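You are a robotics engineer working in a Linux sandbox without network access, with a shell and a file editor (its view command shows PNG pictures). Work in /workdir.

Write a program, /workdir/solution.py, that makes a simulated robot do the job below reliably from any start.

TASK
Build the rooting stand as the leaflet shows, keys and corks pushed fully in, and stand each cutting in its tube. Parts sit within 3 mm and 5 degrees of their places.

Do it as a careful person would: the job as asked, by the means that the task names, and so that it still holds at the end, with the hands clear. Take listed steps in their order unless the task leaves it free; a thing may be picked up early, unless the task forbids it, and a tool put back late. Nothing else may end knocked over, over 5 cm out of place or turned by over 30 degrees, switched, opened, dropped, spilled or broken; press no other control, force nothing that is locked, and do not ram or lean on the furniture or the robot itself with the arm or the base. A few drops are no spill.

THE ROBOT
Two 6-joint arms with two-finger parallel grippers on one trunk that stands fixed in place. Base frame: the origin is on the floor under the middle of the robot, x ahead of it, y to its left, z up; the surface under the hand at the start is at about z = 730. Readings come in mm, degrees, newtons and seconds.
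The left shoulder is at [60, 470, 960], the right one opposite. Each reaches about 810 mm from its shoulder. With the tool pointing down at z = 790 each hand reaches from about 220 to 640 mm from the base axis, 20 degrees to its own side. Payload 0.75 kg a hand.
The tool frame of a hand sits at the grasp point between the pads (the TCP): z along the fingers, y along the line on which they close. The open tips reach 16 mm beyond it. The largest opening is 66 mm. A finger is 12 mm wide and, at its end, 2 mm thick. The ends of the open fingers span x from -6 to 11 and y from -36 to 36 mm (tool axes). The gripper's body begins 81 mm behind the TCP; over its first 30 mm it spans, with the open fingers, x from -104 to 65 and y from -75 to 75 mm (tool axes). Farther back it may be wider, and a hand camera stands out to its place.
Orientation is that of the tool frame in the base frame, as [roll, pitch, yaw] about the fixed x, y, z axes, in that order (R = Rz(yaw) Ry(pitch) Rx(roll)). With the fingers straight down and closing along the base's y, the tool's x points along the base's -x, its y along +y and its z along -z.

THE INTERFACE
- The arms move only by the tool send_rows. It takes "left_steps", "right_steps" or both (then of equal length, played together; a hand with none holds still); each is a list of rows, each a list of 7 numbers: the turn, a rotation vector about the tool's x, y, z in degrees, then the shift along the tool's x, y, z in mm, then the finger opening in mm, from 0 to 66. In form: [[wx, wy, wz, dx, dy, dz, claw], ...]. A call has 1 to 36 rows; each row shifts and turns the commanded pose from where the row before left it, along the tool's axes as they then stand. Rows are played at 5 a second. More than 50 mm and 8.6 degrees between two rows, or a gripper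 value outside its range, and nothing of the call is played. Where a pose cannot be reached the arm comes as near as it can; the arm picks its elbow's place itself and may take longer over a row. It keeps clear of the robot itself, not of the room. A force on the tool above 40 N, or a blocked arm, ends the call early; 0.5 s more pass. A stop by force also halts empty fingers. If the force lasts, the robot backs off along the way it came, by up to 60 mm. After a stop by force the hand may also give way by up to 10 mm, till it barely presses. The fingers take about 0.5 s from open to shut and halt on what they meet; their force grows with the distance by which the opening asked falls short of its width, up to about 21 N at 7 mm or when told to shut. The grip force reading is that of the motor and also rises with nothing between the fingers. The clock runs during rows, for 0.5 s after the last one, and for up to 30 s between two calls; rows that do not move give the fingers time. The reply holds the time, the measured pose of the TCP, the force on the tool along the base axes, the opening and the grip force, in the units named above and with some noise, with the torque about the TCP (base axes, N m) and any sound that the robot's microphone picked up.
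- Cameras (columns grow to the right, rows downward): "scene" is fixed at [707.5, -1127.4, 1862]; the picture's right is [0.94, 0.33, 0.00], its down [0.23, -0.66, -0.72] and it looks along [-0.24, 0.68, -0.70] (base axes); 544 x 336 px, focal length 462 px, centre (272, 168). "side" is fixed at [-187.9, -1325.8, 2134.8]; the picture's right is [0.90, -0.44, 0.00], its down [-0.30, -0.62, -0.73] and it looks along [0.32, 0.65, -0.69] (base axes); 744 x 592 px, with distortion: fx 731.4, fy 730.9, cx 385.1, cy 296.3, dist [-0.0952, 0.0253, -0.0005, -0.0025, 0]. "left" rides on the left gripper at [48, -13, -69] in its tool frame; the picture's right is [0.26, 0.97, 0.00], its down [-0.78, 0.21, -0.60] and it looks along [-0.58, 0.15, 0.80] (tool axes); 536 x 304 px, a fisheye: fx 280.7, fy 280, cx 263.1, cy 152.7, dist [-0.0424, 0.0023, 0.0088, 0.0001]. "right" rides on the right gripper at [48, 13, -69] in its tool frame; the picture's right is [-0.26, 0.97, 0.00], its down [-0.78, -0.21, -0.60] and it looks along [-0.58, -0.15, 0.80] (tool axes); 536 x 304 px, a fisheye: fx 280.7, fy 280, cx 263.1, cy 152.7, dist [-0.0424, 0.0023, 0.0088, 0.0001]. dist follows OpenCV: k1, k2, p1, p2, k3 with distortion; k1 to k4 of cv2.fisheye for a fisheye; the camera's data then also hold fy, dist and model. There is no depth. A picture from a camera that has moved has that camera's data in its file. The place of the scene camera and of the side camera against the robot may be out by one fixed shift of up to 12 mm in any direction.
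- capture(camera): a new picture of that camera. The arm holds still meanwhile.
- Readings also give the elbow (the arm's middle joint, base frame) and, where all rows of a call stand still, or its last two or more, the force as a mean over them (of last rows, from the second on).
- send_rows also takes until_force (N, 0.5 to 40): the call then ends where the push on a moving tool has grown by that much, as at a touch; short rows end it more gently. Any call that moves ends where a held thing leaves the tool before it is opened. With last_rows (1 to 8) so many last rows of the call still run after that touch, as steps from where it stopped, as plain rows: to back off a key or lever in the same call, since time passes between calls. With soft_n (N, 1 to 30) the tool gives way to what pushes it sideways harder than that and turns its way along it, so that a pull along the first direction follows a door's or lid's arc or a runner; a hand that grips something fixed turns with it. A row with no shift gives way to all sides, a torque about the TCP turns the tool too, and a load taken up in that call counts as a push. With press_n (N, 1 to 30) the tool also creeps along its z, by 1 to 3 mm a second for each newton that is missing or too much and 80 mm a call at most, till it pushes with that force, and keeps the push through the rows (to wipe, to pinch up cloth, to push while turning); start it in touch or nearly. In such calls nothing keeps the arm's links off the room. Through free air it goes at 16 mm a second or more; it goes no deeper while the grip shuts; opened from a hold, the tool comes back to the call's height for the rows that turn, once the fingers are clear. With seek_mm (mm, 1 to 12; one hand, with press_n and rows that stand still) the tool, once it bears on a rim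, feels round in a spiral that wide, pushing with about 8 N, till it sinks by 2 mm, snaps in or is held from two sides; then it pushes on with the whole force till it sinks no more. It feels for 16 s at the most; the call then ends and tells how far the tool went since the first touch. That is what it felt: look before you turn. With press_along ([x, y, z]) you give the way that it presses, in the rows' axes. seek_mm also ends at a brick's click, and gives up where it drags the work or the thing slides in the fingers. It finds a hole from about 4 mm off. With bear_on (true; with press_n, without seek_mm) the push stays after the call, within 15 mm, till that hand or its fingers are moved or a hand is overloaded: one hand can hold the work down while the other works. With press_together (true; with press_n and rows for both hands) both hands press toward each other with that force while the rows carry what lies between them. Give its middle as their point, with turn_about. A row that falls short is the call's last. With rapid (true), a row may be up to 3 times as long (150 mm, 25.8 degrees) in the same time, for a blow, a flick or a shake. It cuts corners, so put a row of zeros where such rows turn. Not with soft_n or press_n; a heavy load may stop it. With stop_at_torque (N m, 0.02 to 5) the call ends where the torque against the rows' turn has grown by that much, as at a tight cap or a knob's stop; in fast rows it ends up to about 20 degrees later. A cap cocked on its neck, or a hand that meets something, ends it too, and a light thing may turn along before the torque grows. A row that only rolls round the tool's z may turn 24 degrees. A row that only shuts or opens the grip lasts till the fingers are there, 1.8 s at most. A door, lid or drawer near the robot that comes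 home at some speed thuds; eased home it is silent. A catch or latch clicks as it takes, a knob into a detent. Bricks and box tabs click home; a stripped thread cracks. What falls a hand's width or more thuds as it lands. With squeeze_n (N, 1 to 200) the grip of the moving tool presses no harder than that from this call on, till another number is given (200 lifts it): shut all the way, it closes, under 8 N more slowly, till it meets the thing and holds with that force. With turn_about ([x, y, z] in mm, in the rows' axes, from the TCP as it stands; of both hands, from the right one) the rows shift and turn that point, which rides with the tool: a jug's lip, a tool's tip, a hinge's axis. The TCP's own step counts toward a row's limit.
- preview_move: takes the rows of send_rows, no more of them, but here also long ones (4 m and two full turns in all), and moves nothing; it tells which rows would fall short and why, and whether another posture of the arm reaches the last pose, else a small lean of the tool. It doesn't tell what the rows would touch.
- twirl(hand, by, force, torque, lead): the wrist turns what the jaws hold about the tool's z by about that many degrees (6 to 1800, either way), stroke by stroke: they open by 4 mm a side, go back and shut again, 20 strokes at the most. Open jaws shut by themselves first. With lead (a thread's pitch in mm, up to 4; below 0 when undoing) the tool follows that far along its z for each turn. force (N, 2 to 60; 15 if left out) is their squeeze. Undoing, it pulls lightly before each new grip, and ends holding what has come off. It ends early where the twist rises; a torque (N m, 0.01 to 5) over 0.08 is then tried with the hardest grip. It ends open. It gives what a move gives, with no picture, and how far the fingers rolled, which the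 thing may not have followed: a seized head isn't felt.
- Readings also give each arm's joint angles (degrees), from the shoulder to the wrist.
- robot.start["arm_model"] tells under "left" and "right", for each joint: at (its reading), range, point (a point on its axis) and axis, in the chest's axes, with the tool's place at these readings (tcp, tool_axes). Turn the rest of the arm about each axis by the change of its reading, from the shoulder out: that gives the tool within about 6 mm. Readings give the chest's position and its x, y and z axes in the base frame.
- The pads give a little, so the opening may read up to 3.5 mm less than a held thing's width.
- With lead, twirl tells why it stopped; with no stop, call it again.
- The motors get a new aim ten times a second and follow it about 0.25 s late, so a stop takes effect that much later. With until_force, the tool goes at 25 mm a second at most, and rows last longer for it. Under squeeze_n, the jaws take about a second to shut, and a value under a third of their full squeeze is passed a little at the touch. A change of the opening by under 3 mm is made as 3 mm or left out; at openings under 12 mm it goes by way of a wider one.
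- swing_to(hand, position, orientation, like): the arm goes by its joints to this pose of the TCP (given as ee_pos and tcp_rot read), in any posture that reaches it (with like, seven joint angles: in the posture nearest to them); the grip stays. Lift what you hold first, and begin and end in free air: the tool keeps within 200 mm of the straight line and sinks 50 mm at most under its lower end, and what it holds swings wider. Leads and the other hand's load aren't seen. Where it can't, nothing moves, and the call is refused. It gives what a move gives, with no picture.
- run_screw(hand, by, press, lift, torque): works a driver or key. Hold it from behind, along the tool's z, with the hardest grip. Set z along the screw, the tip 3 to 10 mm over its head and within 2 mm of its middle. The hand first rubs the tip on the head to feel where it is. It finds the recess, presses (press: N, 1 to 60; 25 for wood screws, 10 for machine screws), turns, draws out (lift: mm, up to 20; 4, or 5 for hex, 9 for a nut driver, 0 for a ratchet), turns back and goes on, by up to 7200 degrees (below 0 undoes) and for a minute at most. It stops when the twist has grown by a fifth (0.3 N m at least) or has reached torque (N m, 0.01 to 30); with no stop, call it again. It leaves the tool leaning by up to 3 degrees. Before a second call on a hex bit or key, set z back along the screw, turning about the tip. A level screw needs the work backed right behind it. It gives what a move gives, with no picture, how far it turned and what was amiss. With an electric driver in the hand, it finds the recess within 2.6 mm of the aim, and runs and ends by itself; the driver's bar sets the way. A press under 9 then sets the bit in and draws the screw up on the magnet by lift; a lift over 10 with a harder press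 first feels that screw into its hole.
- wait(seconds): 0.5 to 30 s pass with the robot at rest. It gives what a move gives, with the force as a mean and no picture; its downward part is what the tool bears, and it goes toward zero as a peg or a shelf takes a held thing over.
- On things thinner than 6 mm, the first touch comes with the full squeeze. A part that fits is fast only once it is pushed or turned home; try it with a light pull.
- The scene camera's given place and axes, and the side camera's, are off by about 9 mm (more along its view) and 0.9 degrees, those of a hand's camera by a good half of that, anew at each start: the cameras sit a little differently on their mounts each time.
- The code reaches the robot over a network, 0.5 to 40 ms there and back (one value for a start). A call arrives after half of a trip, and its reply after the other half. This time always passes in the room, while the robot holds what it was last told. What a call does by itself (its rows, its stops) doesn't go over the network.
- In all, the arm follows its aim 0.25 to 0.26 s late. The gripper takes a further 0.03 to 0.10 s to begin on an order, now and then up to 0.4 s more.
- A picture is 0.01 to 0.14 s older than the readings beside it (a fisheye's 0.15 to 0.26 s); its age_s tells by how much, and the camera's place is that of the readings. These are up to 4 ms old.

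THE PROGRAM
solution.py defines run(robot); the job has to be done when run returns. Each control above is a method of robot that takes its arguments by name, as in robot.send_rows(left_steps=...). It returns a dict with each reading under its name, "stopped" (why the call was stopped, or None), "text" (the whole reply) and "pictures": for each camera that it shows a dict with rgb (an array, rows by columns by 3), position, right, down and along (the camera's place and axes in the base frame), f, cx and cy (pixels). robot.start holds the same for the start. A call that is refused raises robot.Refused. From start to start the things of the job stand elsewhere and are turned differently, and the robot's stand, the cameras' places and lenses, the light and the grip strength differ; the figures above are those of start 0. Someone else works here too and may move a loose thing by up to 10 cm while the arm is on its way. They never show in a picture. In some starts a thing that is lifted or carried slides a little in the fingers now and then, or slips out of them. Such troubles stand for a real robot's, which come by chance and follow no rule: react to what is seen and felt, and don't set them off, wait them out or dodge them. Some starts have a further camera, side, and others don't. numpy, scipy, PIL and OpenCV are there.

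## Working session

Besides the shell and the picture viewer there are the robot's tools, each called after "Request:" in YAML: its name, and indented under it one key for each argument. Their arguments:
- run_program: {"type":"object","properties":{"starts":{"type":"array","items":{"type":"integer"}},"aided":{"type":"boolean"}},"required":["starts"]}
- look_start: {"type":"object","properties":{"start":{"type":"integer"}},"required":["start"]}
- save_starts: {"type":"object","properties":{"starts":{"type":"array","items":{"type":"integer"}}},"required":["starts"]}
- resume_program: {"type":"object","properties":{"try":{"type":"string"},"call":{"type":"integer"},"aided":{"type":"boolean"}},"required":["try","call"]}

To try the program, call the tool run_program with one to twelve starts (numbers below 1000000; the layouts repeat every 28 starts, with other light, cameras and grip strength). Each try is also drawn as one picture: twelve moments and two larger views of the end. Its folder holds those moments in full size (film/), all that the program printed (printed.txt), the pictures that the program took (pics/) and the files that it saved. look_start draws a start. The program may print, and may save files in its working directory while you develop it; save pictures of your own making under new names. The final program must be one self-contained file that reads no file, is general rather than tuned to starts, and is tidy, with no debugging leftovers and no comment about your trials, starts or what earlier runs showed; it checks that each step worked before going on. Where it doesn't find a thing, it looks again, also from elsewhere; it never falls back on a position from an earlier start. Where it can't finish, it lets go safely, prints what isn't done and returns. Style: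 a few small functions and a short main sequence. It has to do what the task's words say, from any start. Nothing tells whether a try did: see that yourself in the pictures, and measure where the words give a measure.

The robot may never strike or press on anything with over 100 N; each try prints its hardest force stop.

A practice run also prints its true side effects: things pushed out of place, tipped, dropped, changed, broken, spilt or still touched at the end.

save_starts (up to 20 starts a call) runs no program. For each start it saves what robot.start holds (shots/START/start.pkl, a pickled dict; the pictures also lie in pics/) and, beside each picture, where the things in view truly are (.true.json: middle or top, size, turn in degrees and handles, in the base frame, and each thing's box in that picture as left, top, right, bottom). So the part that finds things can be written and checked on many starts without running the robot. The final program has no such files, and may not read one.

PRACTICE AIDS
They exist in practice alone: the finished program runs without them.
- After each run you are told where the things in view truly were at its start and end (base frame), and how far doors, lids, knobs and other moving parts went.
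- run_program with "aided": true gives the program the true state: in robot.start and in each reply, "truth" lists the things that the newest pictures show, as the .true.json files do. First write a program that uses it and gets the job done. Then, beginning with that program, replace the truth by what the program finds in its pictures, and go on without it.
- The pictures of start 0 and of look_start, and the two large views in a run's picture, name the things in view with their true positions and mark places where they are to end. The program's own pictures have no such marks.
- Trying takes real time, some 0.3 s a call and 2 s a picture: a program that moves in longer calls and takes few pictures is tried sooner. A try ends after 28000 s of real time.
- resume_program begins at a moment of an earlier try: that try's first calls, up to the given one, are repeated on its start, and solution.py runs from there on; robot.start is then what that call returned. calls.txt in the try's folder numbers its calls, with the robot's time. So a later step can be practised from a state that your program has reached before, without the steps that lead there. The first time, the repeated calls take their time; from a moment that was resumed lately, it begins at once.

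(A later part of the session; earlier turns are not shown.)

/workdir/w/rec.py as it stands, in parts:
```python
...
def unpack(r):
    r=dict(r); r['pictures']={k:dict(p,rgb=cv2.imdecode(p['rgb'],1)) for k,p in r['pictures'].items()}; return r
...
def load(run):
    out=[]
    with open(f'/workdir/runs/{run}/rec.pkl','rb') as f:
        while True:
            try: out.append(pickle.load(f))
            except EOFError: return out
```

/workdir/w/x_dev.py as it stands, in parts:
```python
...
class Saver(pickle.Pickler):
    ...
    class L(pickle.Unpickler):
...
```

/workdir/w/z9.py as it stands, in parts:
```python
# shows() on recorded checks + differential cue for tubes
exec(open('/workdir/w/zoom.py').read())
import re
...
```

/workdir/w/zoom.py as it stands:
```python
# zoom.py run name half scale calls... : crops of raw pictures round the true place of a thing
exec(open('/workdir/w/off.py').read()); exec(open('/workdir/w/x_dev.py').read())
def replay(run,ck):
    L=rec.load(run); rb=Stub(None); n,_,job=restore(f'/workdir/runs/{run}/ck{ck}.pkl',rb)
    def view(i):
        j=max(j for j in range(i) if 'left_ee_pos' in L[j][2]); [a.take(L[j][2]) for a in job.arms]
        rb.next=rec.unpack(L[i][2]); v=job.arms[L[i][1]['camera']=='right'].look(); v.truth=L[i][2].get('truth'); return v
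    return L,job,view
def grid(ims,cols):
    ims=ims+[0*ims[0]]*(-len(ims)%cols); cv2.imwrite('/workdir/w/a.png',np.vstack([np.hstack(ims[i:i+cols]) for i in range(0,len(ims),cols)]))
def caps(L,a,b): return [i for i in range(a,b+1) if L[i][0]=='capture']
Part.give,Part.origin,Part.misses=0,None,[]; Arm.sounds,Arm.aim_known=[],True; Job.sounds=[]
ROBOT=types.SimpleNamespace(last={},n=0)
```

```bash
cd /workdir && for s in 70 72 75 81 73 71 65 83 59; do echo "== $s"; grep -h "located tube\|took tube\|checked.*tube\|aside tube" runs/020_start$s/log.txt | sed 's/checked.*TRUE/checked TRUE/' | cut -c1-100 | head -14; done
```

```text
== 70
[56] located tube (510,-77,30)t95h80 TRUE d[ -2. -28.  -2.]t72
[64] took tube m0.66 comfort 0.10 w25.6 lean 25 right (511,-76,29)t95h73
[83] aside tube (612,-59,15)t89h-143 TRUE d[-28. -13.   4.]t90
[427] located tube (356,-177,0)t0h-167 TRUE d[-4. -0.  0.]t0
[435] took tube m0.72 comfort 0.57 w25.6 lean 30 right (357,-177,0)t0h-17
[479] checked TRUE tube[53.  2. 56.]t0 
[487] located tube (637,-44,14)t90h128 TRUE d[-4.  2.  1.]t90
[494] took tube m0.74 comfort 0.28 w25.6 lean 30 right (638,-46,13)t90h126
[528] checked TRUE tube[-2.  1. 69.]t176 
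[536] located tube (717,-237,-0)t0h49 TRUE d[-6.  1. -0.]t0
[545] took tube m0.77 comfort 0.14 w25.6 lean 52 right (717,-238,-1)t0h154
[565] aside tube (447,-183,12)t1h-178 TRUE d[-6.  0. -1.]t0
[573] located tube (447,-183,12)t1h-170 TRUE d[-6.  0. -1.]t0
[580] took tube m0.75 comfort 0.91 w25.6 lean 10 right (447,-183,11)t1h129
== 72
[56] located tube (287,85,11)t90h-2 TRUE d[ 1.  2. -1.]t90
[65] took tube m0.71 comfort 0.43 w25.6 lean 3 left (286,84,13)t90h1
[81] aside tube (438,190,13)t90h-78 TRUE d[3. 2. 0.]t90
[469] located tube (294,-101,7)t0h171 TRUE d[-0.  0. -1.]t0
[478] took tube m0.71 comfort 0.75 w25.6 lean 20 left (295,-101,7)t0h-84
[514] checked TRUE tube[52.  0. 56.]t0 
[522] located tube (437,186,14)t91h96 TRUE d[ 3. -2.  0.]t90
[530] took tube m0.69 comfort 0.19 w25.6 lean 42 left (439,185,15)t91h111
[560] checked TRUE tube[-1.  1. 56.]t180 
[567] located tube (592,-139,7)t53h23 TRUE d[-0. -4. -2.]t53
[576] took tube m0.72 comfort 0.02 w25.6 lean 30 right (592,-137,7)t53h23
[604] aside tube (475,-71,12)t1h0 TRUE d[ 1. -2. -1.]t0
[612] located tube (475,-72,12)t0h49 TRUE d[ 1. -3. -1.]t0
[621] took tube m0.73 comfort 0.90 w25.6 lean 11 right (474,-70,12)t1h19
== 75
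[56] located tube (335,-24,14)t91h8 TRUE d[ 1. -1.  0.]t90
[65] took tube m0.67 comfort 0.19 w25.6 lean 3 right (336,-24,13)t90h178
[80] aside tube (484,-243,20)t89h-167 TRUE d[ 2. -3.  0.]t90
[88] located tube (403,-134,-1)t0h120 TRUE d[ 1. -3. -1.]t0
[95] took tube m0.72 comfort 1.02 w25.6 lean 0 right (403,-133,-0)t0h120
[118] aside tube (411,-184,12)t1h1 TRUE d[ 2. -3. -1.]t0
[495] located tube (411,-183,13)t0h162 TRUE d[ 1. -2.  0.]t0
[502] took tube m0.67 comfort 0.67 w25.6 lean 21 right (410,-185,12)t1h27
[533] checked TRUE tube[-51.   0.  56.]t0 
[541] located tube (596,-217,6)t0h-38 TRUE d[ 1. -3. -2.]t0
[548] took tube m0.77 comfort 0.78 w25.6 lean 20 right (596,-216,5)t0h-9
[588] checked TRUE tube[-1.  0. 56.]t0 
[596] located tube (481,-243,22)t90h-77 TRUE d[-1. -3.  1.]t90
[611] located tube (482,-243,22)t91h-69 TRUE d[ 0. -3.  0.]t90
== 81
[416] located tube (590,-189,6)t0h-108 TRUE d[ 3. -1. -2.]t0
[426] took tube m0.62 comfort 0.55 w25.6 lean 20 right (592,-190,11)t1h132
[460] checked TRUE tube[51.  1. 56.]t0 
[468] located tube (620,-104,10)t58h21 TRUE d[ 2. -3.  2.]t59
[478] took tube m0.70 comfort 0.05 w25.6 lean 32 right (621,-104,8)t57h105
[509] aside tube (473,-196,22)t93h-91 TRUE d[ 9. -3. -2.]t90
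[529] located tube (386,-101,24)t86h-16 TRUE d[  5.  14. -31.]t0
[536] took tube m0.52 comfort 0.12 w25.6 lean 3 right (387,-100,25)t87h177
[637] located tube (381,-173,8)t0h76 TRUE d[ 4.  0. -0.]t0
[647] took tube m0.65 comfort 0.92 w25.6 lean 10 right (380,-173,8)t0h-180
[682] checked TRUE tube[-1. -0. 56.]t0 
[952] located tube (687,411,21)t55h97 TRUE d[308. 405.  -6.]t0
[972] located tube (686,406,12)t71h69 TRUE d[306. 406. -28.]t0
== 73
[56] located tube (329,-146,12)t89h57 TRUE d[ 4.  2. -0.]t90
[63] took tube m0.74 comfort 0.40 w25.6 lean 20 right (329,-146,12)t90h-173
[84] aside tube (397,-196,11)t0h-178 TRUE d[ 2.  1. -2.]t0
[469] located tube (400,-196,11)t0h145 TRUE d[ 5.  1. -2.]t0
[479] took tube m0.65 comfort 0.67 w25.6 lean 20 right (399,-192,12)t0h-4
[513] checked TRUE tube[52.  0. 56.]t0 
[521] located tube (414,-273,5)t0h-172 TRUE d[ 3.  0. -3.]t0
[531] took tube m0.66 comfort 0.79 w25.6 lean 20 right (414,-272,7)t0h53
[572] checked TRUE tube[-1.  1. 56.]t1 
[581] located tube (480,-266,8)t0h72 TRUE d[ 3.  0. -0.]t0
[590] took tube m0.77 comfort 0.93 w25.6 lean 10 right (479,-265,8)t0h-63
[623] checked TRUE tube[-53.  -0.  56.]t0 
== 71
[405] located tube (483,-189,8)t0h-3 TRUE d[ 0. -2. -0.]t0
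[412] took tube m0.66 comfort 0.75 w25.6 lean 20 right (483,-188,8)t0h-62
[448] checked TRUE tube[-52.  -1.  56.]t0 
[456] located tube (567,-109,7)t0h65 TRUE d[-2. -1. -1.]t0
[466] took tube m0.68 comfort 0.71 w25.6 lean 20 right (567,-108,9)t0h-160
[500] checked TRUE tube[ 1. -1. 56.]t1 
[508] located tube (604,-187,7)t48h-33 TRUE d[-2. -1. -1.]t47
[519] took tube m0.66 comfort 0.16 w25.6 lean 30 right (603,-188,8)t48h105
[535] aside tube (557,-32,14)t90h-77 TRUE d[-1. -1.  1.]t90
[543] located tube (558,-35,13)t90h-79 TRUE d[-0. -4.  1.]t90
[552] took tube m0.66 comfort 0.23 w25.6 lean 31 right (558,-32,14)t90h-83
[587] checked TRUE tube[53. -0. 56.]t0 
== 65
[520] located tube (532,-265,8)t0h-81 TRUE d[ 5.  0. -0.]t0
[527] took tube m0.76 comfort 0.89 w25.6 lean 10 right (532,-266,8)t0h-96
[561] checked TRUE tube[51.  0. 56.]t0 
[569] located tube (346,-258,8)t0h-137 TRUE d[4. 0. 0.]t0
[578] took tube m0.76 comfort 0.91 w25.6 lean 10 right (347,-260,7)t0h-107
[610] checked TRUE tube[-1.  1. 56.]t0 
[618] located tube (625,-323,13)t89h61 TRUE d[ 3. -0.  1.]t90
[629] took tube m0.73 comfort 0.15 w25.6 lean 20 right (627,-323,11)t87h-91
[645] aside tube (469,-97,15)t90h104 TRUE d[ 4. -2.  2.]t90
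[653] located tube (469,-97,14)t91h100 TRUE d[ 4. -1. -0.]t90
[661] took tube m0.73 comfort 0.21 w25.6 lean 30 right (470,-95,13)t90h-50
[694] checked TRUE tube[-51.  -1.  56.]t0 
== 83
[391] located tube (545,-111,8)t0h-150 TRUE d[-2.  3.  0.]t0
[400] took tube m0.71 comfort 0.63 w25.6 lean 30 right (546,-111,6)t0h-15
[441] checked TRUE tube[51.  0. 56.]t0 
[449] located tube (487,-79,12)t0h-127 TRUE d[-1.  3. -1.]t0
[457] took tube m0.71 comfort 0.80 w25.6 lean 20 right (487,-79,11)t0h173
[491] checked TRUE tube[ 1. -0. 56.]t0 
[499] located tube (603,-53,9)t68h-37 TRUE d[-3.  5. -0.]t71
[509] took tube m0.74 comfort 0.00 w25.6 lean 35 right (603,-52,8)t68h-103
[525] aside tube (382,-25,13)t88h-69 TRUE d[-4. -1.  2.]t90
[533] located tube (384,-24,12)t89h-68 TRUE d[-3.  1. -1.]t90
[540] took tube m0.75 comfort 0.01 w25.6 lean 6 right (384,-23,12)t90h114
[557] aside tube (540,3,13)t90h-88 TRUE d[2. 3. 0.]t90
[565] located tube (537,2,14)t91h-87 TRUE d[-1.  2. -0.]t90
[576] took tube m0.71 comfort 0.13 w25.6 lean 34 right (537,3,14)t91h-93
== 59
[416] located tube (273,-158,-0)t0h-12 TRUE d[ 1.  2. -0.]t0
[427] took tube m0.69 comfort 0.75 w25.6 lean 20 right (275,-158,-1)t0h-12
[471] checked TRUE tube[-52.   0.  56.]t1 
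[479] located tube (323,-161,8)t0h-125 TRUE d[2. 4. 0.]t0
[486] took tube m0.63 comfort 0.92 w25.6 lean 10 right (323,-163,7)t0h70
[543] checked TRUE tube[ 1. -0. 56.]t0 
[551] located tube (602,-117,0)t0h87 TRUE d[ 1.  8. -8.]t0
[558] took tube m0.71 comfort 0.59 w25.6 lean 30 right (603,-116,2)t0h-168
[590] checked TRUE tube[53.  0. 56.]t0 
```

```bash
cd /workdir && cat > w/y1.py <<'E'
exec(open('/workdir/w/zoom.py').read())
# y1.py: raw close pictures
ims=[]
for spec in sys.argv[1:]:
    s,a,b=spec.split(':'); L=rec.load('020_start'+s)
    for i in caps(L,int(a),int(b)):
        p=list(rec.unpack(L[i][2])['pictures'].values())[0]; im=(255*(p['rgb'][...,::-1]/255)**.8).astype(np.uint8).copy(); cv2.putText(im,f'{s}:{i}',(5,15),0,.5,(0,255,255)); ims.append(im)
grid(ims,3)
E
python3 w/y1.py 72:516:545
```

```text
(no output)
```

```bash
cd /workdir; wc -l src/*.py; ls runs | tail -14; cat w/cfg.json
```

```text
  192 src/a_geom.py
  141 src/b_parts.py
  169 src/c_view.py
  161 src/d_arm.py
  233 src/e_find.py
  259 src/f_plan.py
  498 src/g_job.py
 1653 total
019_start11
019_start21
020_start56
020_start59
020_start63
020_start65
020_start70
020_start71
020_start72
020_start73
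020_start75
020_start80
020_start81
020_start83
{"dump":1,"drop":{"56":[[18,1]],"63":[[18,3]],"70":[[18,4]],"75":[[18,1]],"80":[[13,3]],"73":[[18,2]]}}
```

```bash
cd /workdir; cat src/g_job.py
```

```text
# ---------------------------------------------------------------- the job

SURVEY = np.radians([
    [15, 5, 95, 15, 45, -150], [20, 25, 70, -15, 80, -135], [30, 35, 45, 0, 95, -135], [55, 10, 95, -30, 55, -150],
    [45, 15, 80, -30, 70, -60], [25, 15, 80, 15, 75, 15], [10, -15, 115, 15, 95, 15], [60, 40, 40, 0, 115, 30],
    [40, 5, 95, 0, 65, 60], [60, 40, 50, -15, 55, 135], [40, 45, 35, 15, 85, 105], [5, 15, 90, 30, 50, 135]])
PARK = np.radians([-20, -15, 100, 0, 85, 0])
MIRROR = {"left": np.array([-1, 1, 1, -1, 1, -1]), "right": 1}

# A part's place in the base's frame and the way back out of it. Along that way, the part comes free at depth,
# is safely guided from guided on, and may be let go at loose.
Step = namedtuple("Step", "kind place way depth guided loose")
ENDS = [turn(z=a) for a in (0, np.pi)]
STEPS = [*(Step(UPRIGHT, shift(x, 0, 6.6), UP, 13.4, 0, 0) for x in MORTISES[::-1]),
         Step(WIDE_RAIL, shift(z=42.8), UP, 64.6, 0, 0), Step(NARROW_RAIL, shift(z=75.8), UP, 31.6, 0, 0),
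         *(Step(KEY, end @ shift(-95.2, 0, 86.4), -end[:3, 0], 28.1, 19, 13) for end in ENDS),
         *(Step(TUBE, shift(x, 0, 6), UP, 79.8, 67, 2) for x in SOCKETS[::-1]),
         *(Step(CORK, shift(x, 0, 96), UP, 10, 3, 1.5) for x in SOCKETS[::-1]),
         *(Step(kind, shift(x, 0, 8.5) @ turn(z=60 * DEG), UP, 108.5, 92, 15) for kind, x in zip(CUTTINGS, SOCKETS[::-1]))]
# The keys sit loosely and may creep out, so they are gone over again after the corks and at the end.
STEPS = STEPS[:12] + STEPS[4:6] + STEPS[12:] + STEPS[4:6]


class Failed(Exception):
    """Something has not worked; the step can be begun again."""


class Job:
    """The two arms and all that is known about the things on the table."""

    def __init__(self, robot):
        self.parts, self.sounds = [PLATFORM], []
        self.arms = [Arm(robot, side, self.sounds) for side in SHOULDERS]
        self.arms[0].partner, self.arms[1].partner = self.arms[::-1]

    def others(self, part):
        return [p for p in self.parts if p is not part]

    def with_fitted(self, part):
        return [part, *(p for p in self.parts if p.holder is part)]

    def loose(self, *kinds):
        return [p for p in self.parts if p.kind in kinds and not p.holder]

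    def held(self):
        return [p for p in self.parts if p.holder in self.arms]

    def off_place(self, part, step, anchor):
        """How far a part lies out along the way into its place, and how far beside that way."""
        off = apply(inv(anchor.pose), part.middle) - apply(step.place, part.kind.middle)
        return off @ step.way, norm(np.cross(off, step.way))

    def step_near(self, part, before):
        """The step whose way in the part lies on, at most so far before it begins."""
        for step in STEPS:
            out, aside = self.off_place(part, step, self.base)
            if step.kind is part.kind and -10 < out < step.depth + before and aside < 15:
                return step

    def feel_hold(self):
        """Makes sure that nothing has left the fingers. What has may have dropped into its place, or has to be found."""
        for part in self.held():
            if part.holder.width < part.width / 2:
                self.release(part, min(part.width + 12, 66))
                if step := self.step_near(part, 0):
                    part.put(self.base.pose @ step.place, self.base)
                else:
                    self.look_for(part)
                raise Failed(f"the {part.kind.name} has slipped out of the fingers")

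    def travel(self, arm, joints):
        """Takes an arm to these joint angles, if there is a clear way; tells whether it has got there."""
        for _ in range(2):
            arm.renew_aim()
            path = route(arm, joints, self.parts)
            played = path is not None and arm.follow(path)
            self.feel_hold()
            arrived = arm.miss(tool_pose(arm.side, joints)) < 15
            if arrived or not played:
                break
        return arrived

    def park(self, arm):
        """Takes an arm out of the way, if need be after the other one or after raising the hand."""
        def home(which):
            joints = PARK * MIRROR[which.side]
            return abs(which.joints - joints).max() < 5 * DEG or self.travel(which, joints)

        if not (home(arm) or home(arm.partner) and home(arm) or arm.line(shift(z=60) @ arm.pose) and home(arm)):
            raise Failed("the arm has no clear way back")

    def go(self, arm, target):
        self.park(arm.partner)
        if joint_room(arm.side, target) < -3 or not self.travel(arm, joints_for(arm.side, target)):
            raise Failed("the arm has no clear way")

    def look_from(self, arm, postures):
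        return [arm.look() for joints in postures if self.travel(arm, joints)]

    def look_at(self, place, distance):
        arm = self.arms[int(place[1] < 70)]
        self.park(arm.partner)
        arm.grip(66)
        return self.look_from(arm, viewpoints(arm, place, place, distance, 3, self.parts)) or [arm.look()]

    def watch(self, arm, place, anchor, count):
        """Pictures of a place and what lies around it by the other hand, from so many new sides, and then by this one."""
        watcher, beside = arm.partner, place + 70 * unit(anchor.middle - place)
        watcher.grip(66)
        views = self.look_from(watcher, viewpoints(watcher, place, beside, 220, count, self.parts, .5))
        return [*(views or [watcher.look()]), arm.look()]

    def look_around(self, variation=0):
        views = []
        for arm in self.arms:
            self.park(arm.partner)
            arm.grip(66)
            views += self.look_from(arm, SURVEY * MIRROR[arm.side] + RANDOM.uniform(-1, 1, SURVEY.shape) * variation * DEG)
        return views

    def survey(self):
        """Looks over the table with both hands, and finds everything on it."""
        views = self.look_around()
        parts = calibrate(self.arms, views)
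        self.base, left, right = parts[0], parts[3].middle[1], parts[4].middle[1]
        self.edge, self.lane, self.lane_width = table_edge(views), (left + right) / 2, left - right - 220
        parts += search(UPRIGHT, views, parts[:3], (300, 700, left - 130, left), 2)
        for kind, area in ((LEAFLET, (620, 850, -300, 200)), (TRAY, (300, 700, -650, -300))):
            parts += search(kind, views, parts, area, sure=False)
        parts += [Part(GAP, shift(self.edge, 0, TABLE)), Part(CLUTTER, parts[3].pose)]
        for kind, count in (*((kind, 1) for kind in CUTTINGS), (KEY, 2), (CORK, 3), (TUBE, 3)):
            across = (left - 260, left + 115) if kind is KEY else (right - 160, left - 100)
            parts += search(kind, views, parts, (self.edge, 780, *across), count)
        self.parts += parts
        for part in self.loose(*CUTTINGS):
            part.give = 10

    def locate(self, part):
        """Looks closely at a loose part, and farther around if it has been moved; gives the close views."""
        kind, others, close = part.kind, self.others(part), 130 + part.kind.size / 2
        for distance, reach in ((close, 35), (340, 140), (close, 35)):
            x, y, _ = part.middle
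            views = self.look_at(part.middle, distance)
            masks = {v: v.unexplained([] if kind in CUTTINGS else others, kind.glass) for v in views}
            found = [refit(kind, part.pose, masks, others), *search(kind, views, others, (x - reach, x + reach, y - reach, y + reach))]
            best = max(found, key=lambda p: (p.seen, p.match + p.likeness))
            if best.seen:
                if norm(best.middle - part.middle) > 10:
                    part.misses = []
                turned_over = kind is TUBE and part.origin is not None and best.pose[:3, 2] @ part.pose[:3, 2] < -.5
                part.put(best.pose @ END_FOR_END if turned_over else best.pose)
                if distance == close:
                    return views
        if part is not self.base:
            self.parts.remove(part)
        raise Failed(f"the {kind.name} isn't to be seen")

    def look_all_over(self, kind):
        """Looks over the whole table for a part that is missing."""
        found = search(kind, self.look_around(5), self.parts, (self.edge, 780, -600, 480))
        self.parts += found
        return found

    def look_for(self, part):
        """Looks for a part that has got away, nearby and then all over. If it lies nowhere, it may be in the stand."""
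        kind, step = part.kind, self.step_near(part, 25)
        kind.allow_falls()
        part.put(resting(kind, pose(part.pose[:3, :3])[None], part.middle)[0])
        part.origin = None
        with suppress(Failed):
            self.locate(part)
        if part not in self.parts and not self.look_all_over(kind) and step:
            self.parts.append(Part(kind, self.base.pose @ step.place, self.base))

    def way_off(self, arm, tool):
        """The shift that draws the open fingers off from this pose with the most room."""
        ends = retreats(tool)
        room = np.minimum(hand_room(arm.side, ends, np.full(2, arm.opening), self.parts), (4, 3.9))
        return (ends[room.argmax()] - tool)[:3, 3]

    def leave(self, arm, opening):
        arm.grip(opening)
        arm.line(shift(*self.way_off(arm, arm.pose)) @ arm.pose)

    def take(self, part, move, views):
        """Pinches a part, with two looks at it on the way in."""
        if not move.comfort:
            raise Failed(f"the {part.kind.name} can't be reached")
        arm = move.arm
        arm.grip(move.opening)
        back = self.way_off(arm, move.start @ move.grasp)
        part.misses.append(move.start @ move.grasp)
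        self.go(arm, shift(*back) @ move.start @ move.grasp)
        part.put(move.start, mm=2, degrees=part.kind.tilts(move.start) * 3 + .3)
        for share, tolerance, tries in ((.5, 3, 2), (0, 1.5, 4)):
            views = [*views, arm.look()]
            adjust(views, [part], [part.slack, *(v.hand_slack for v in views[:-1])], self.parts)
            part.match = adjust(views[-1:], [part], [part.slack], self.parts, (1,))
            miss = arm.settle(shift(*back * share) @ part.pose @ move.grasp, tolerance, tries) if part.match > .4 else np.inf
            if miss > 5 + 6 * share:
                self.leave(arm, move.opening)
                raise Failed(f"the {part.kind.name} has been moved, or something is in the fingers' way")
        along_pads = (inv(arm.pose) @ part.pose @ move.grasp)[:3, 3] * [1, 0, 1]
        arm.grip(0)
        if abs(arm.width + 1 - move.width) > 3:
            self.leave(arm, move.opening)
            part.kind.allow_falls()
            raise Failed(f"the {part.kind.name} isn't between the fingers")
        part.put(arm.pose @ shift(*along_pads) @ inv(move.grasp), arm)
        part.width, part.origin, part.misses, part.give = arm.width, part.pose, [], 0
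        self.sounds.clear()

    def release(self, part, opening, holder=None):
        arm = part.holder
        part.put(part.pose, holder, .5, .5)
        self.leave(arm, opening)

    def track_anchor(self, anchor, views):
        """Finds the stand or a mat as it lies to the hand in the last of these views."""
        for view in views[:-1]:
            view.hand_slack.keep(1.5, .2)
        track(self.with_fitted(level(anchor, 0)), views, self.parts, anchor.pose, (8, 8, 3), (2.5, 2.5, 1), (.3, .3, 1.5), .62)
        for view in views:
            view.hand_slack.keep(0, 0)

    def sight(self, part, anchor, count):
        """Finds the held part and what it goes into; the free hand looks from so many new sides, or more if need be."""
        arm = part.holder
        for sides in (count, 2, 2):
            self.feel_hold()
            views = self.watch(arm, part.pose[:3, 3], anchor, sides)
            self.track_anchor(anchor, views)
            if anchor.match > .6:
                break
        track([part], views, self.parts, arm.pose @ PAD @ turn(x=np.pi / 2), (7, 7, 10), (2, 2, 1), (1.5, 1.5, 4), .7)
        return views

    def insert(self, part, anchor, step):
        """Brings the held part before its place and eases it in; where it catches, looks and tries again."""
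        arm, over = part.holder, UP * (1 - step.way[2])

        def tool(out, aside=(0, 0, 0)):
            return anchor.pose @ shift(*step.way * out + aside) @ step.place @ inv(part.pose) @ arm.pose

        def left():
            return (inv(anchor.pose) @ part.pose - step.place)[:3, 3] @ step.way

        def astray():
            return norm(np.cross((inv(anchor.pose) @ part.pose - step.place)[:3, 3], step.way)) > 5 or anchor.match < .55

        def back_off(out):
            arm.line(shift(*anchor.pose[:3, :3] @ step.way * (out - left())) @ arm.pose)
            self.feel_hold()

        def ease(until):
            wiggles = 0
            while left() > until + .5 and wiggles < 2:
                before = left()
                goal = max(before - (4 if before > step.depth - 12 else 6), until - 1.5)
                arm.line(tool(goal), touching=True)
                self.feel_hold()
                if before - left() < .3 * (before - goal):
                    if left() < until + 2:
                        break
                    across = np.cross(step.way, (0, 1, 0))
                    ring = [tool(left() - 2, np.cos(a) * across * 1.2 + (0, 2.2 * np.sin(a), 0)) for a in np.arange(1, 11) * np.pi / 4]
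                    arm.follow(joints_for(arm.side, np.array([*ring, tool(left() - 2)])), touching=True)
                    self.feel_hold()
                    wiggles = wiggles + 1 if before - left() < 2 else 0

        self.go(arm, tool(step.depth + 12, 4 * over))
        self.sight(part, anchor, 2)
        for attempt in range(4 if part.kind is TUBE else 6):
            if (step.guided or astray()) and left() < step.depth + 5:
                back_off(step.depth + 5)
            elif left() > step.depth + 6:
                arm.line(tool(step.depth + 5, 3 * over))
            arm.settle(tool(min(left() + 3, step.depth + 3)), 1, 4)
            ease(step.guided)
            self.sight(part, anchor, attempt % 2 * 2)
            if left() < step.guided + 4 and not astray():
                return ease(step.loose if step.guided else left())
        back_off(step.depth + 12)
        if part.kind is TUBE and part.origin[2, 2] < .8:
            part.put(part.pose @ END_FOR_END, arm)
            part.origin = part.origin @ END_FOR_END
        raise Failed(f"the {part.kind.name} won't go in")

    def lift(self, part):
        """Lifts the held part until it is clear."""
        heights = np.arange(45, 130, 20)
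        room = part_room(part.kind, np.array([shift(z=z) @ part.pose for z in heights]), self.others(part))
        part.holder.line(shift(z=heights[np.argmax(room > 2)]) @ part.holder.pose)
        self.feel_hold()

    def set_down(self, part, place):
        """Lowers the held part to a place on the table, on a mat or in a rack."""
        mat = min(self.loose(LEFT_MAT, RIGHT_MAT), key=lambda p: norm(p.middle - place[:3, 3]))
        racked = part_room(part.kind, shift(6, 6, 6) @ place[None], [mat])[0] < 0
        self.insert(part, mat, Step(part.kind, inv(mat.pose) @ place, UP, 34 if racked else 3, 0, 0))

    def work_at(self, poses, opening):
        """Takes the arm that finds it easiest to a little before the easiest of these poses; gives both."""
        poses = poses.reshape(-1, 4, 4)
        ease = np.array([comfort(arm.side, poses, np.full(len(poses), opening), [], self.parts) for arm in self.arms])
        if not ease.any():
            raise Failed("there is no room for the hand")
        i, j = np.unravel_index(ease.argmax(), ease.shape)
        arm, on_base = self.arms[i], inv(self.base.pose) @ poses[j]
        arm.grip(opening)
        self.go(arm, poses[j] @ shift(z=-25))
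        self.track_anchor(self.base, [arm.look()])
        return arm, self.base.pose @ on_base

    def squeeze_key(self, step, out):
        """Pinches the key's head and the upright together, above the key's shank."""
        pinch = self.base.pose @ step.place @ shift(-8 - max(out - 15, 0), 0, 11.5) @ turn(z=np.pi / 2)
        leans = np.array([shift(z=5 * abs(np.sin(a))) @ turn(y=np.pi + a) for a in np.radians([-75, *range(-60, 61, 20), 75])])
        arm, target = self.work_at(pinch @ leans[:, None] @ circle(2) @ shift(-4.5, 0, -13), min(2 * out + 40, 66))
        arm.settle(target @ shift(z=-10), 2)
        arm.settle(target, 1.2, 3)
        for _ in range(2):
            arm.grip(0)
            arm.grip(arm.width + 12)
        self.leave(arm, arm.opening)
        return arm

    def press_cork(self, step, out):
        """Presses the cork down with the fingertips on its rim."""
        leans = spin(1, np.pi + np.radians([0, -12, 12, -24, 24]))
        top = self.base.pose @ step.place @ shift(z=23 + max(out, 0))
        arm, target = self.work_at(top @ circle(24)[:, None] @ leans @ shift(-4.5, 0, -13), 17)
        arm.settle(shift(z=2) @ target, 1.2)
        arm.line(shift(z=-4) @ target, touching=True)
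        arm.send([arm.aim] * 10, press_n=25, press_along=(-UP @ arm.pose[:3, :3]).tolist())
        arm.line(shift(z=35) @ arm.pose, touching=True)
        arm.renew_aim()
        return arm

    def check(self, part, step, arm):
        """How far a part has yet to go into its place. Where it seems not to be there, it is looked at again."""
        expected = inv(self.base.pose) @ part.pose
        for beside in (arm, None, None):
            part.put(self.base.pose @ expected, self.base)
            views = self.watch(beside, part.middle, self.base, 1) if beside else self.look_at(part.middle, 190)
            self.track_anchor(self.base, views)
            place = self.base.pose @ step.place
            track([part], views, self.parts, place @ turn(x=np.pi / 2), 1 + 9 * abs(step.way[[0, 2, 1]]), 2, 2, .68)
            part.put(part.pose, self.base, .5, .5)
            out, aside = self.off_place(part, step, self.base)
            if shows(part, place, views) and out < step.loose + 8 and aside < (14 if part.kind in CUTTINGS else 4):
                return out
        part.put(self.base.pose @ step.place)
        self.look_for(part)
        raise Failed(f"the {part.kind.name} isn't in its place")

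    def seat(self, part, step, arm):
        """Makes sure that a part is in its place. A key is pushed fully in, and a cork till it snaps home."""
        for pushes in range(5):
            out = self.check(part, step, arm)
            if part.kind is KEY and out > .9 + .4 * pushes:
                arm = self.squeeze_key(step, out)
            elif part.kind is CORK and self.sounds.count("snap") <= self.sounds.count("pop") and (pushes < 3 or out > 2):
                arm = self.press_cork(step, out)
            else:
                return
            part.put(self.base.pose @ step.place, self.base)
        raise Failed(f"the {part.kind.name} won't go fully in")

    def aside(self, part, putting, keep_free=()):
        """The best move that takes a part to where it is out of the way and easier to take on to its place."""
        others = self.others(part)
        return stopover(self.arms, part, putting, free_spots(part.kind, [*others, *keep_free], self.edge), others)

    def set_aside(self, part, move, views):
        self.take(part, move, views)
        self.lift(part)
        self.set_down(part, move.end)
        self.release(part, move.opening)

    def putting(self, step, base):
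        """How comfortably each grasp lets a part go in the stand. A key is best watched from behind."""
        way = base[:3, :3] @ step.way * (step.depth + 12 - step.loose)
        place = base @ shift(*step.way * step.loose) @ step.place
        putting, *askew = (reachings(self.arms, Part(step.kind, place @ turn(z=a * DEG)), self.parts, (way, way + 10 * UP))
                           for a in ((0, -20, 20) if step.kind in CUTTINGS else (0,)))
        for arm, other in itertools.product(self.arms, askew):
            (values, ends), (more, more_ends) = putting[arm], other[arm]
            better = more / 4 > values
            values[better], ends[better] = more[better] / 4, more_ends[better]
        if step.kind is KEY:
            for values, _ in putting.values():
                values[[grasp.tool[0, 0] > -.5 for grasp in grasps(KEY)]] /= 2
        return putting

    def base_way(self):
        """Poses that lead the base, turning midway between the mats, to where both arms can work on it."""
        start = self.base.pose
        place = shift(max(345, self.edge + 100), np.clip(20, self.lane - 32, self.lane + 32), TABLE) @ turn(z=30 * DEG)
        stations = np.r_[[start], glide(start, min(place @ BASE.symmetries, key=lambda M: norm(rotvec(inv(start) @ M))), 30)]
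        leeway = np.maximum(self.lane_width / 2 - apply(stations, BASE.solid.corners)[..., 1].max(1) + stations[:, 1, 3], 0)
        beyond = stations[:, 1, 3] - np.clip(stations[:, 1, 3], self.lane - leeway, self.lane + leeway)
        stations[:, 1, 3] -= beyond - np.linspace(beyond[0], beyond[-1], 31)
        return stations

    def move_base(self):
        """Draws the base to where it is built on, after clearing its way."""
        base, swept = self.base, [Part(BASE, M) for M in self.base_way()[::3]]
        for part in self.loose(KEY, TUBE, CORK):
            outline = apply(part.pose, np.concatenate(part.kind.solid.frames))
            if BASE.solid.distance(apply(inv(self.base_way()), outline)).min() < 10:
                views, step = self.locate(part), next(s for s in STEPS if s.kind is part.kind)
                self.set_aside(part, self.aside(part, self.putting(step, swept[-1].pose), swept), views)
        views = self.locate(base)
        move = drag(self.arms, self.base_way()[::6], self.others(base))
        self.take(base, move, views)
        way = self.base_way()
        move.arm.follow(joints_for(move.arm.side, shift(z=2) @ way[1:] @ move.grasp))
        self.feel_hold()
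        move.arm.line(way[-1] @ move.grasp)
        self.release(base, move.opening)
        self.locate(base)
        if base.pose[0, 0] < 0:
            base.put(base.pose @ turn(z=np.pi))
        if norm(base.middle - apply(way[-1], BASE.middle)) > 20 or base.pose[1, 0] < .3:
            raise Failed("the base hasn't come along")

    def fetch(self, step):
        """Picks up a part for this step, by way of other places if it lies awkwardly; gives it and the move."""
        kind, putting = step.kind, self.putting(step, self.base.pose)

        def direct(part):
            return best_move(grasps(kind), reachings(self.arms, part, self.others(part)), putting)

        if not (self.loose(kind) or self.look_all_over(kind)):
            raise Failed(f"no {kind.name} is to be found")
        part = max(self.loose(kind), key=lambda p: direct(p).comfort)
        for haste in np.array([1, 3, 9, 27, 1000]) * (10 if kind in CUTTINGS else 1):
            views, move = self.locate(part), direct(part)
            if move.comfort * haste > .1 or move.comfort * haste > (aside := self.aside(part, putting)).comfort:
                self.take(part, move, views)
                self.lift(part)
                return part, move
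            self.set_aside(part, aside, views)
        raise Failed(f"the {kind.name} can't be taken so that it goes in")

    def fit(self, step):
        """Brings a part to its place in the stand, unless one is there, and sees that it sits well."""
        if self.base.match < .6:
            self.track_anchor(self.base, self.look_at(self.base.middle, 260))
        part, arm = next((p for p in self.parts if p.kind is step.kind and self.step_near(p, 0) is step), None), None
        if part is None:
            part, move = self.fetch(step)
            arm, place = move.arm, shift(*-step.way * step.loose) @ inv(self.base.pose) @ move.end
            self.insert(part, self.base, step._replace(place=place))
            self.release(part, move.opening, self.base)
            if step.kind is not KEY:
                part.put(self.base.pose @ place, self.base)
        self.seat(part, step, arm)

    def put_back(self):
        """Puts whatever a hand holds down where it was taken from."""
        for part in self.held():
            with suppress(Failed):
                self.lift(part)
                self.set_down(part, part.origin)
            if part.holder:
                self.release(part, min(part.width + 12, 66))

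    def attempt(self, action, *arguments):
        """Does one step of the job, and begins it again where it fails."""
        for tries_left in range(5, -1, -1):
            try:
                return action(*arguments)
            except Failed as trouble:
                print(f"Trouble: {trouble}.")
                self.put_back()
                if not tries_left:
                    raise


def run(robot):
    job, done = Job(robot), 0
    try:
        job.attempt(job.survey)
        job.attempt(job.move_base)
        for step in STEPS:
            job.attempt(job.fit, step)
            done += 1
        print("The stand is built, and each cutting stands in its tube.")
    except (Failed, robot.Refused):
        job.put_back()
        print("Not fitted or not checked:", ", ".join(step.kind.name for step in STEPS[done:]))
    for arm in job.arms:
        with suppress(Failed):
            job.park(arm)
```

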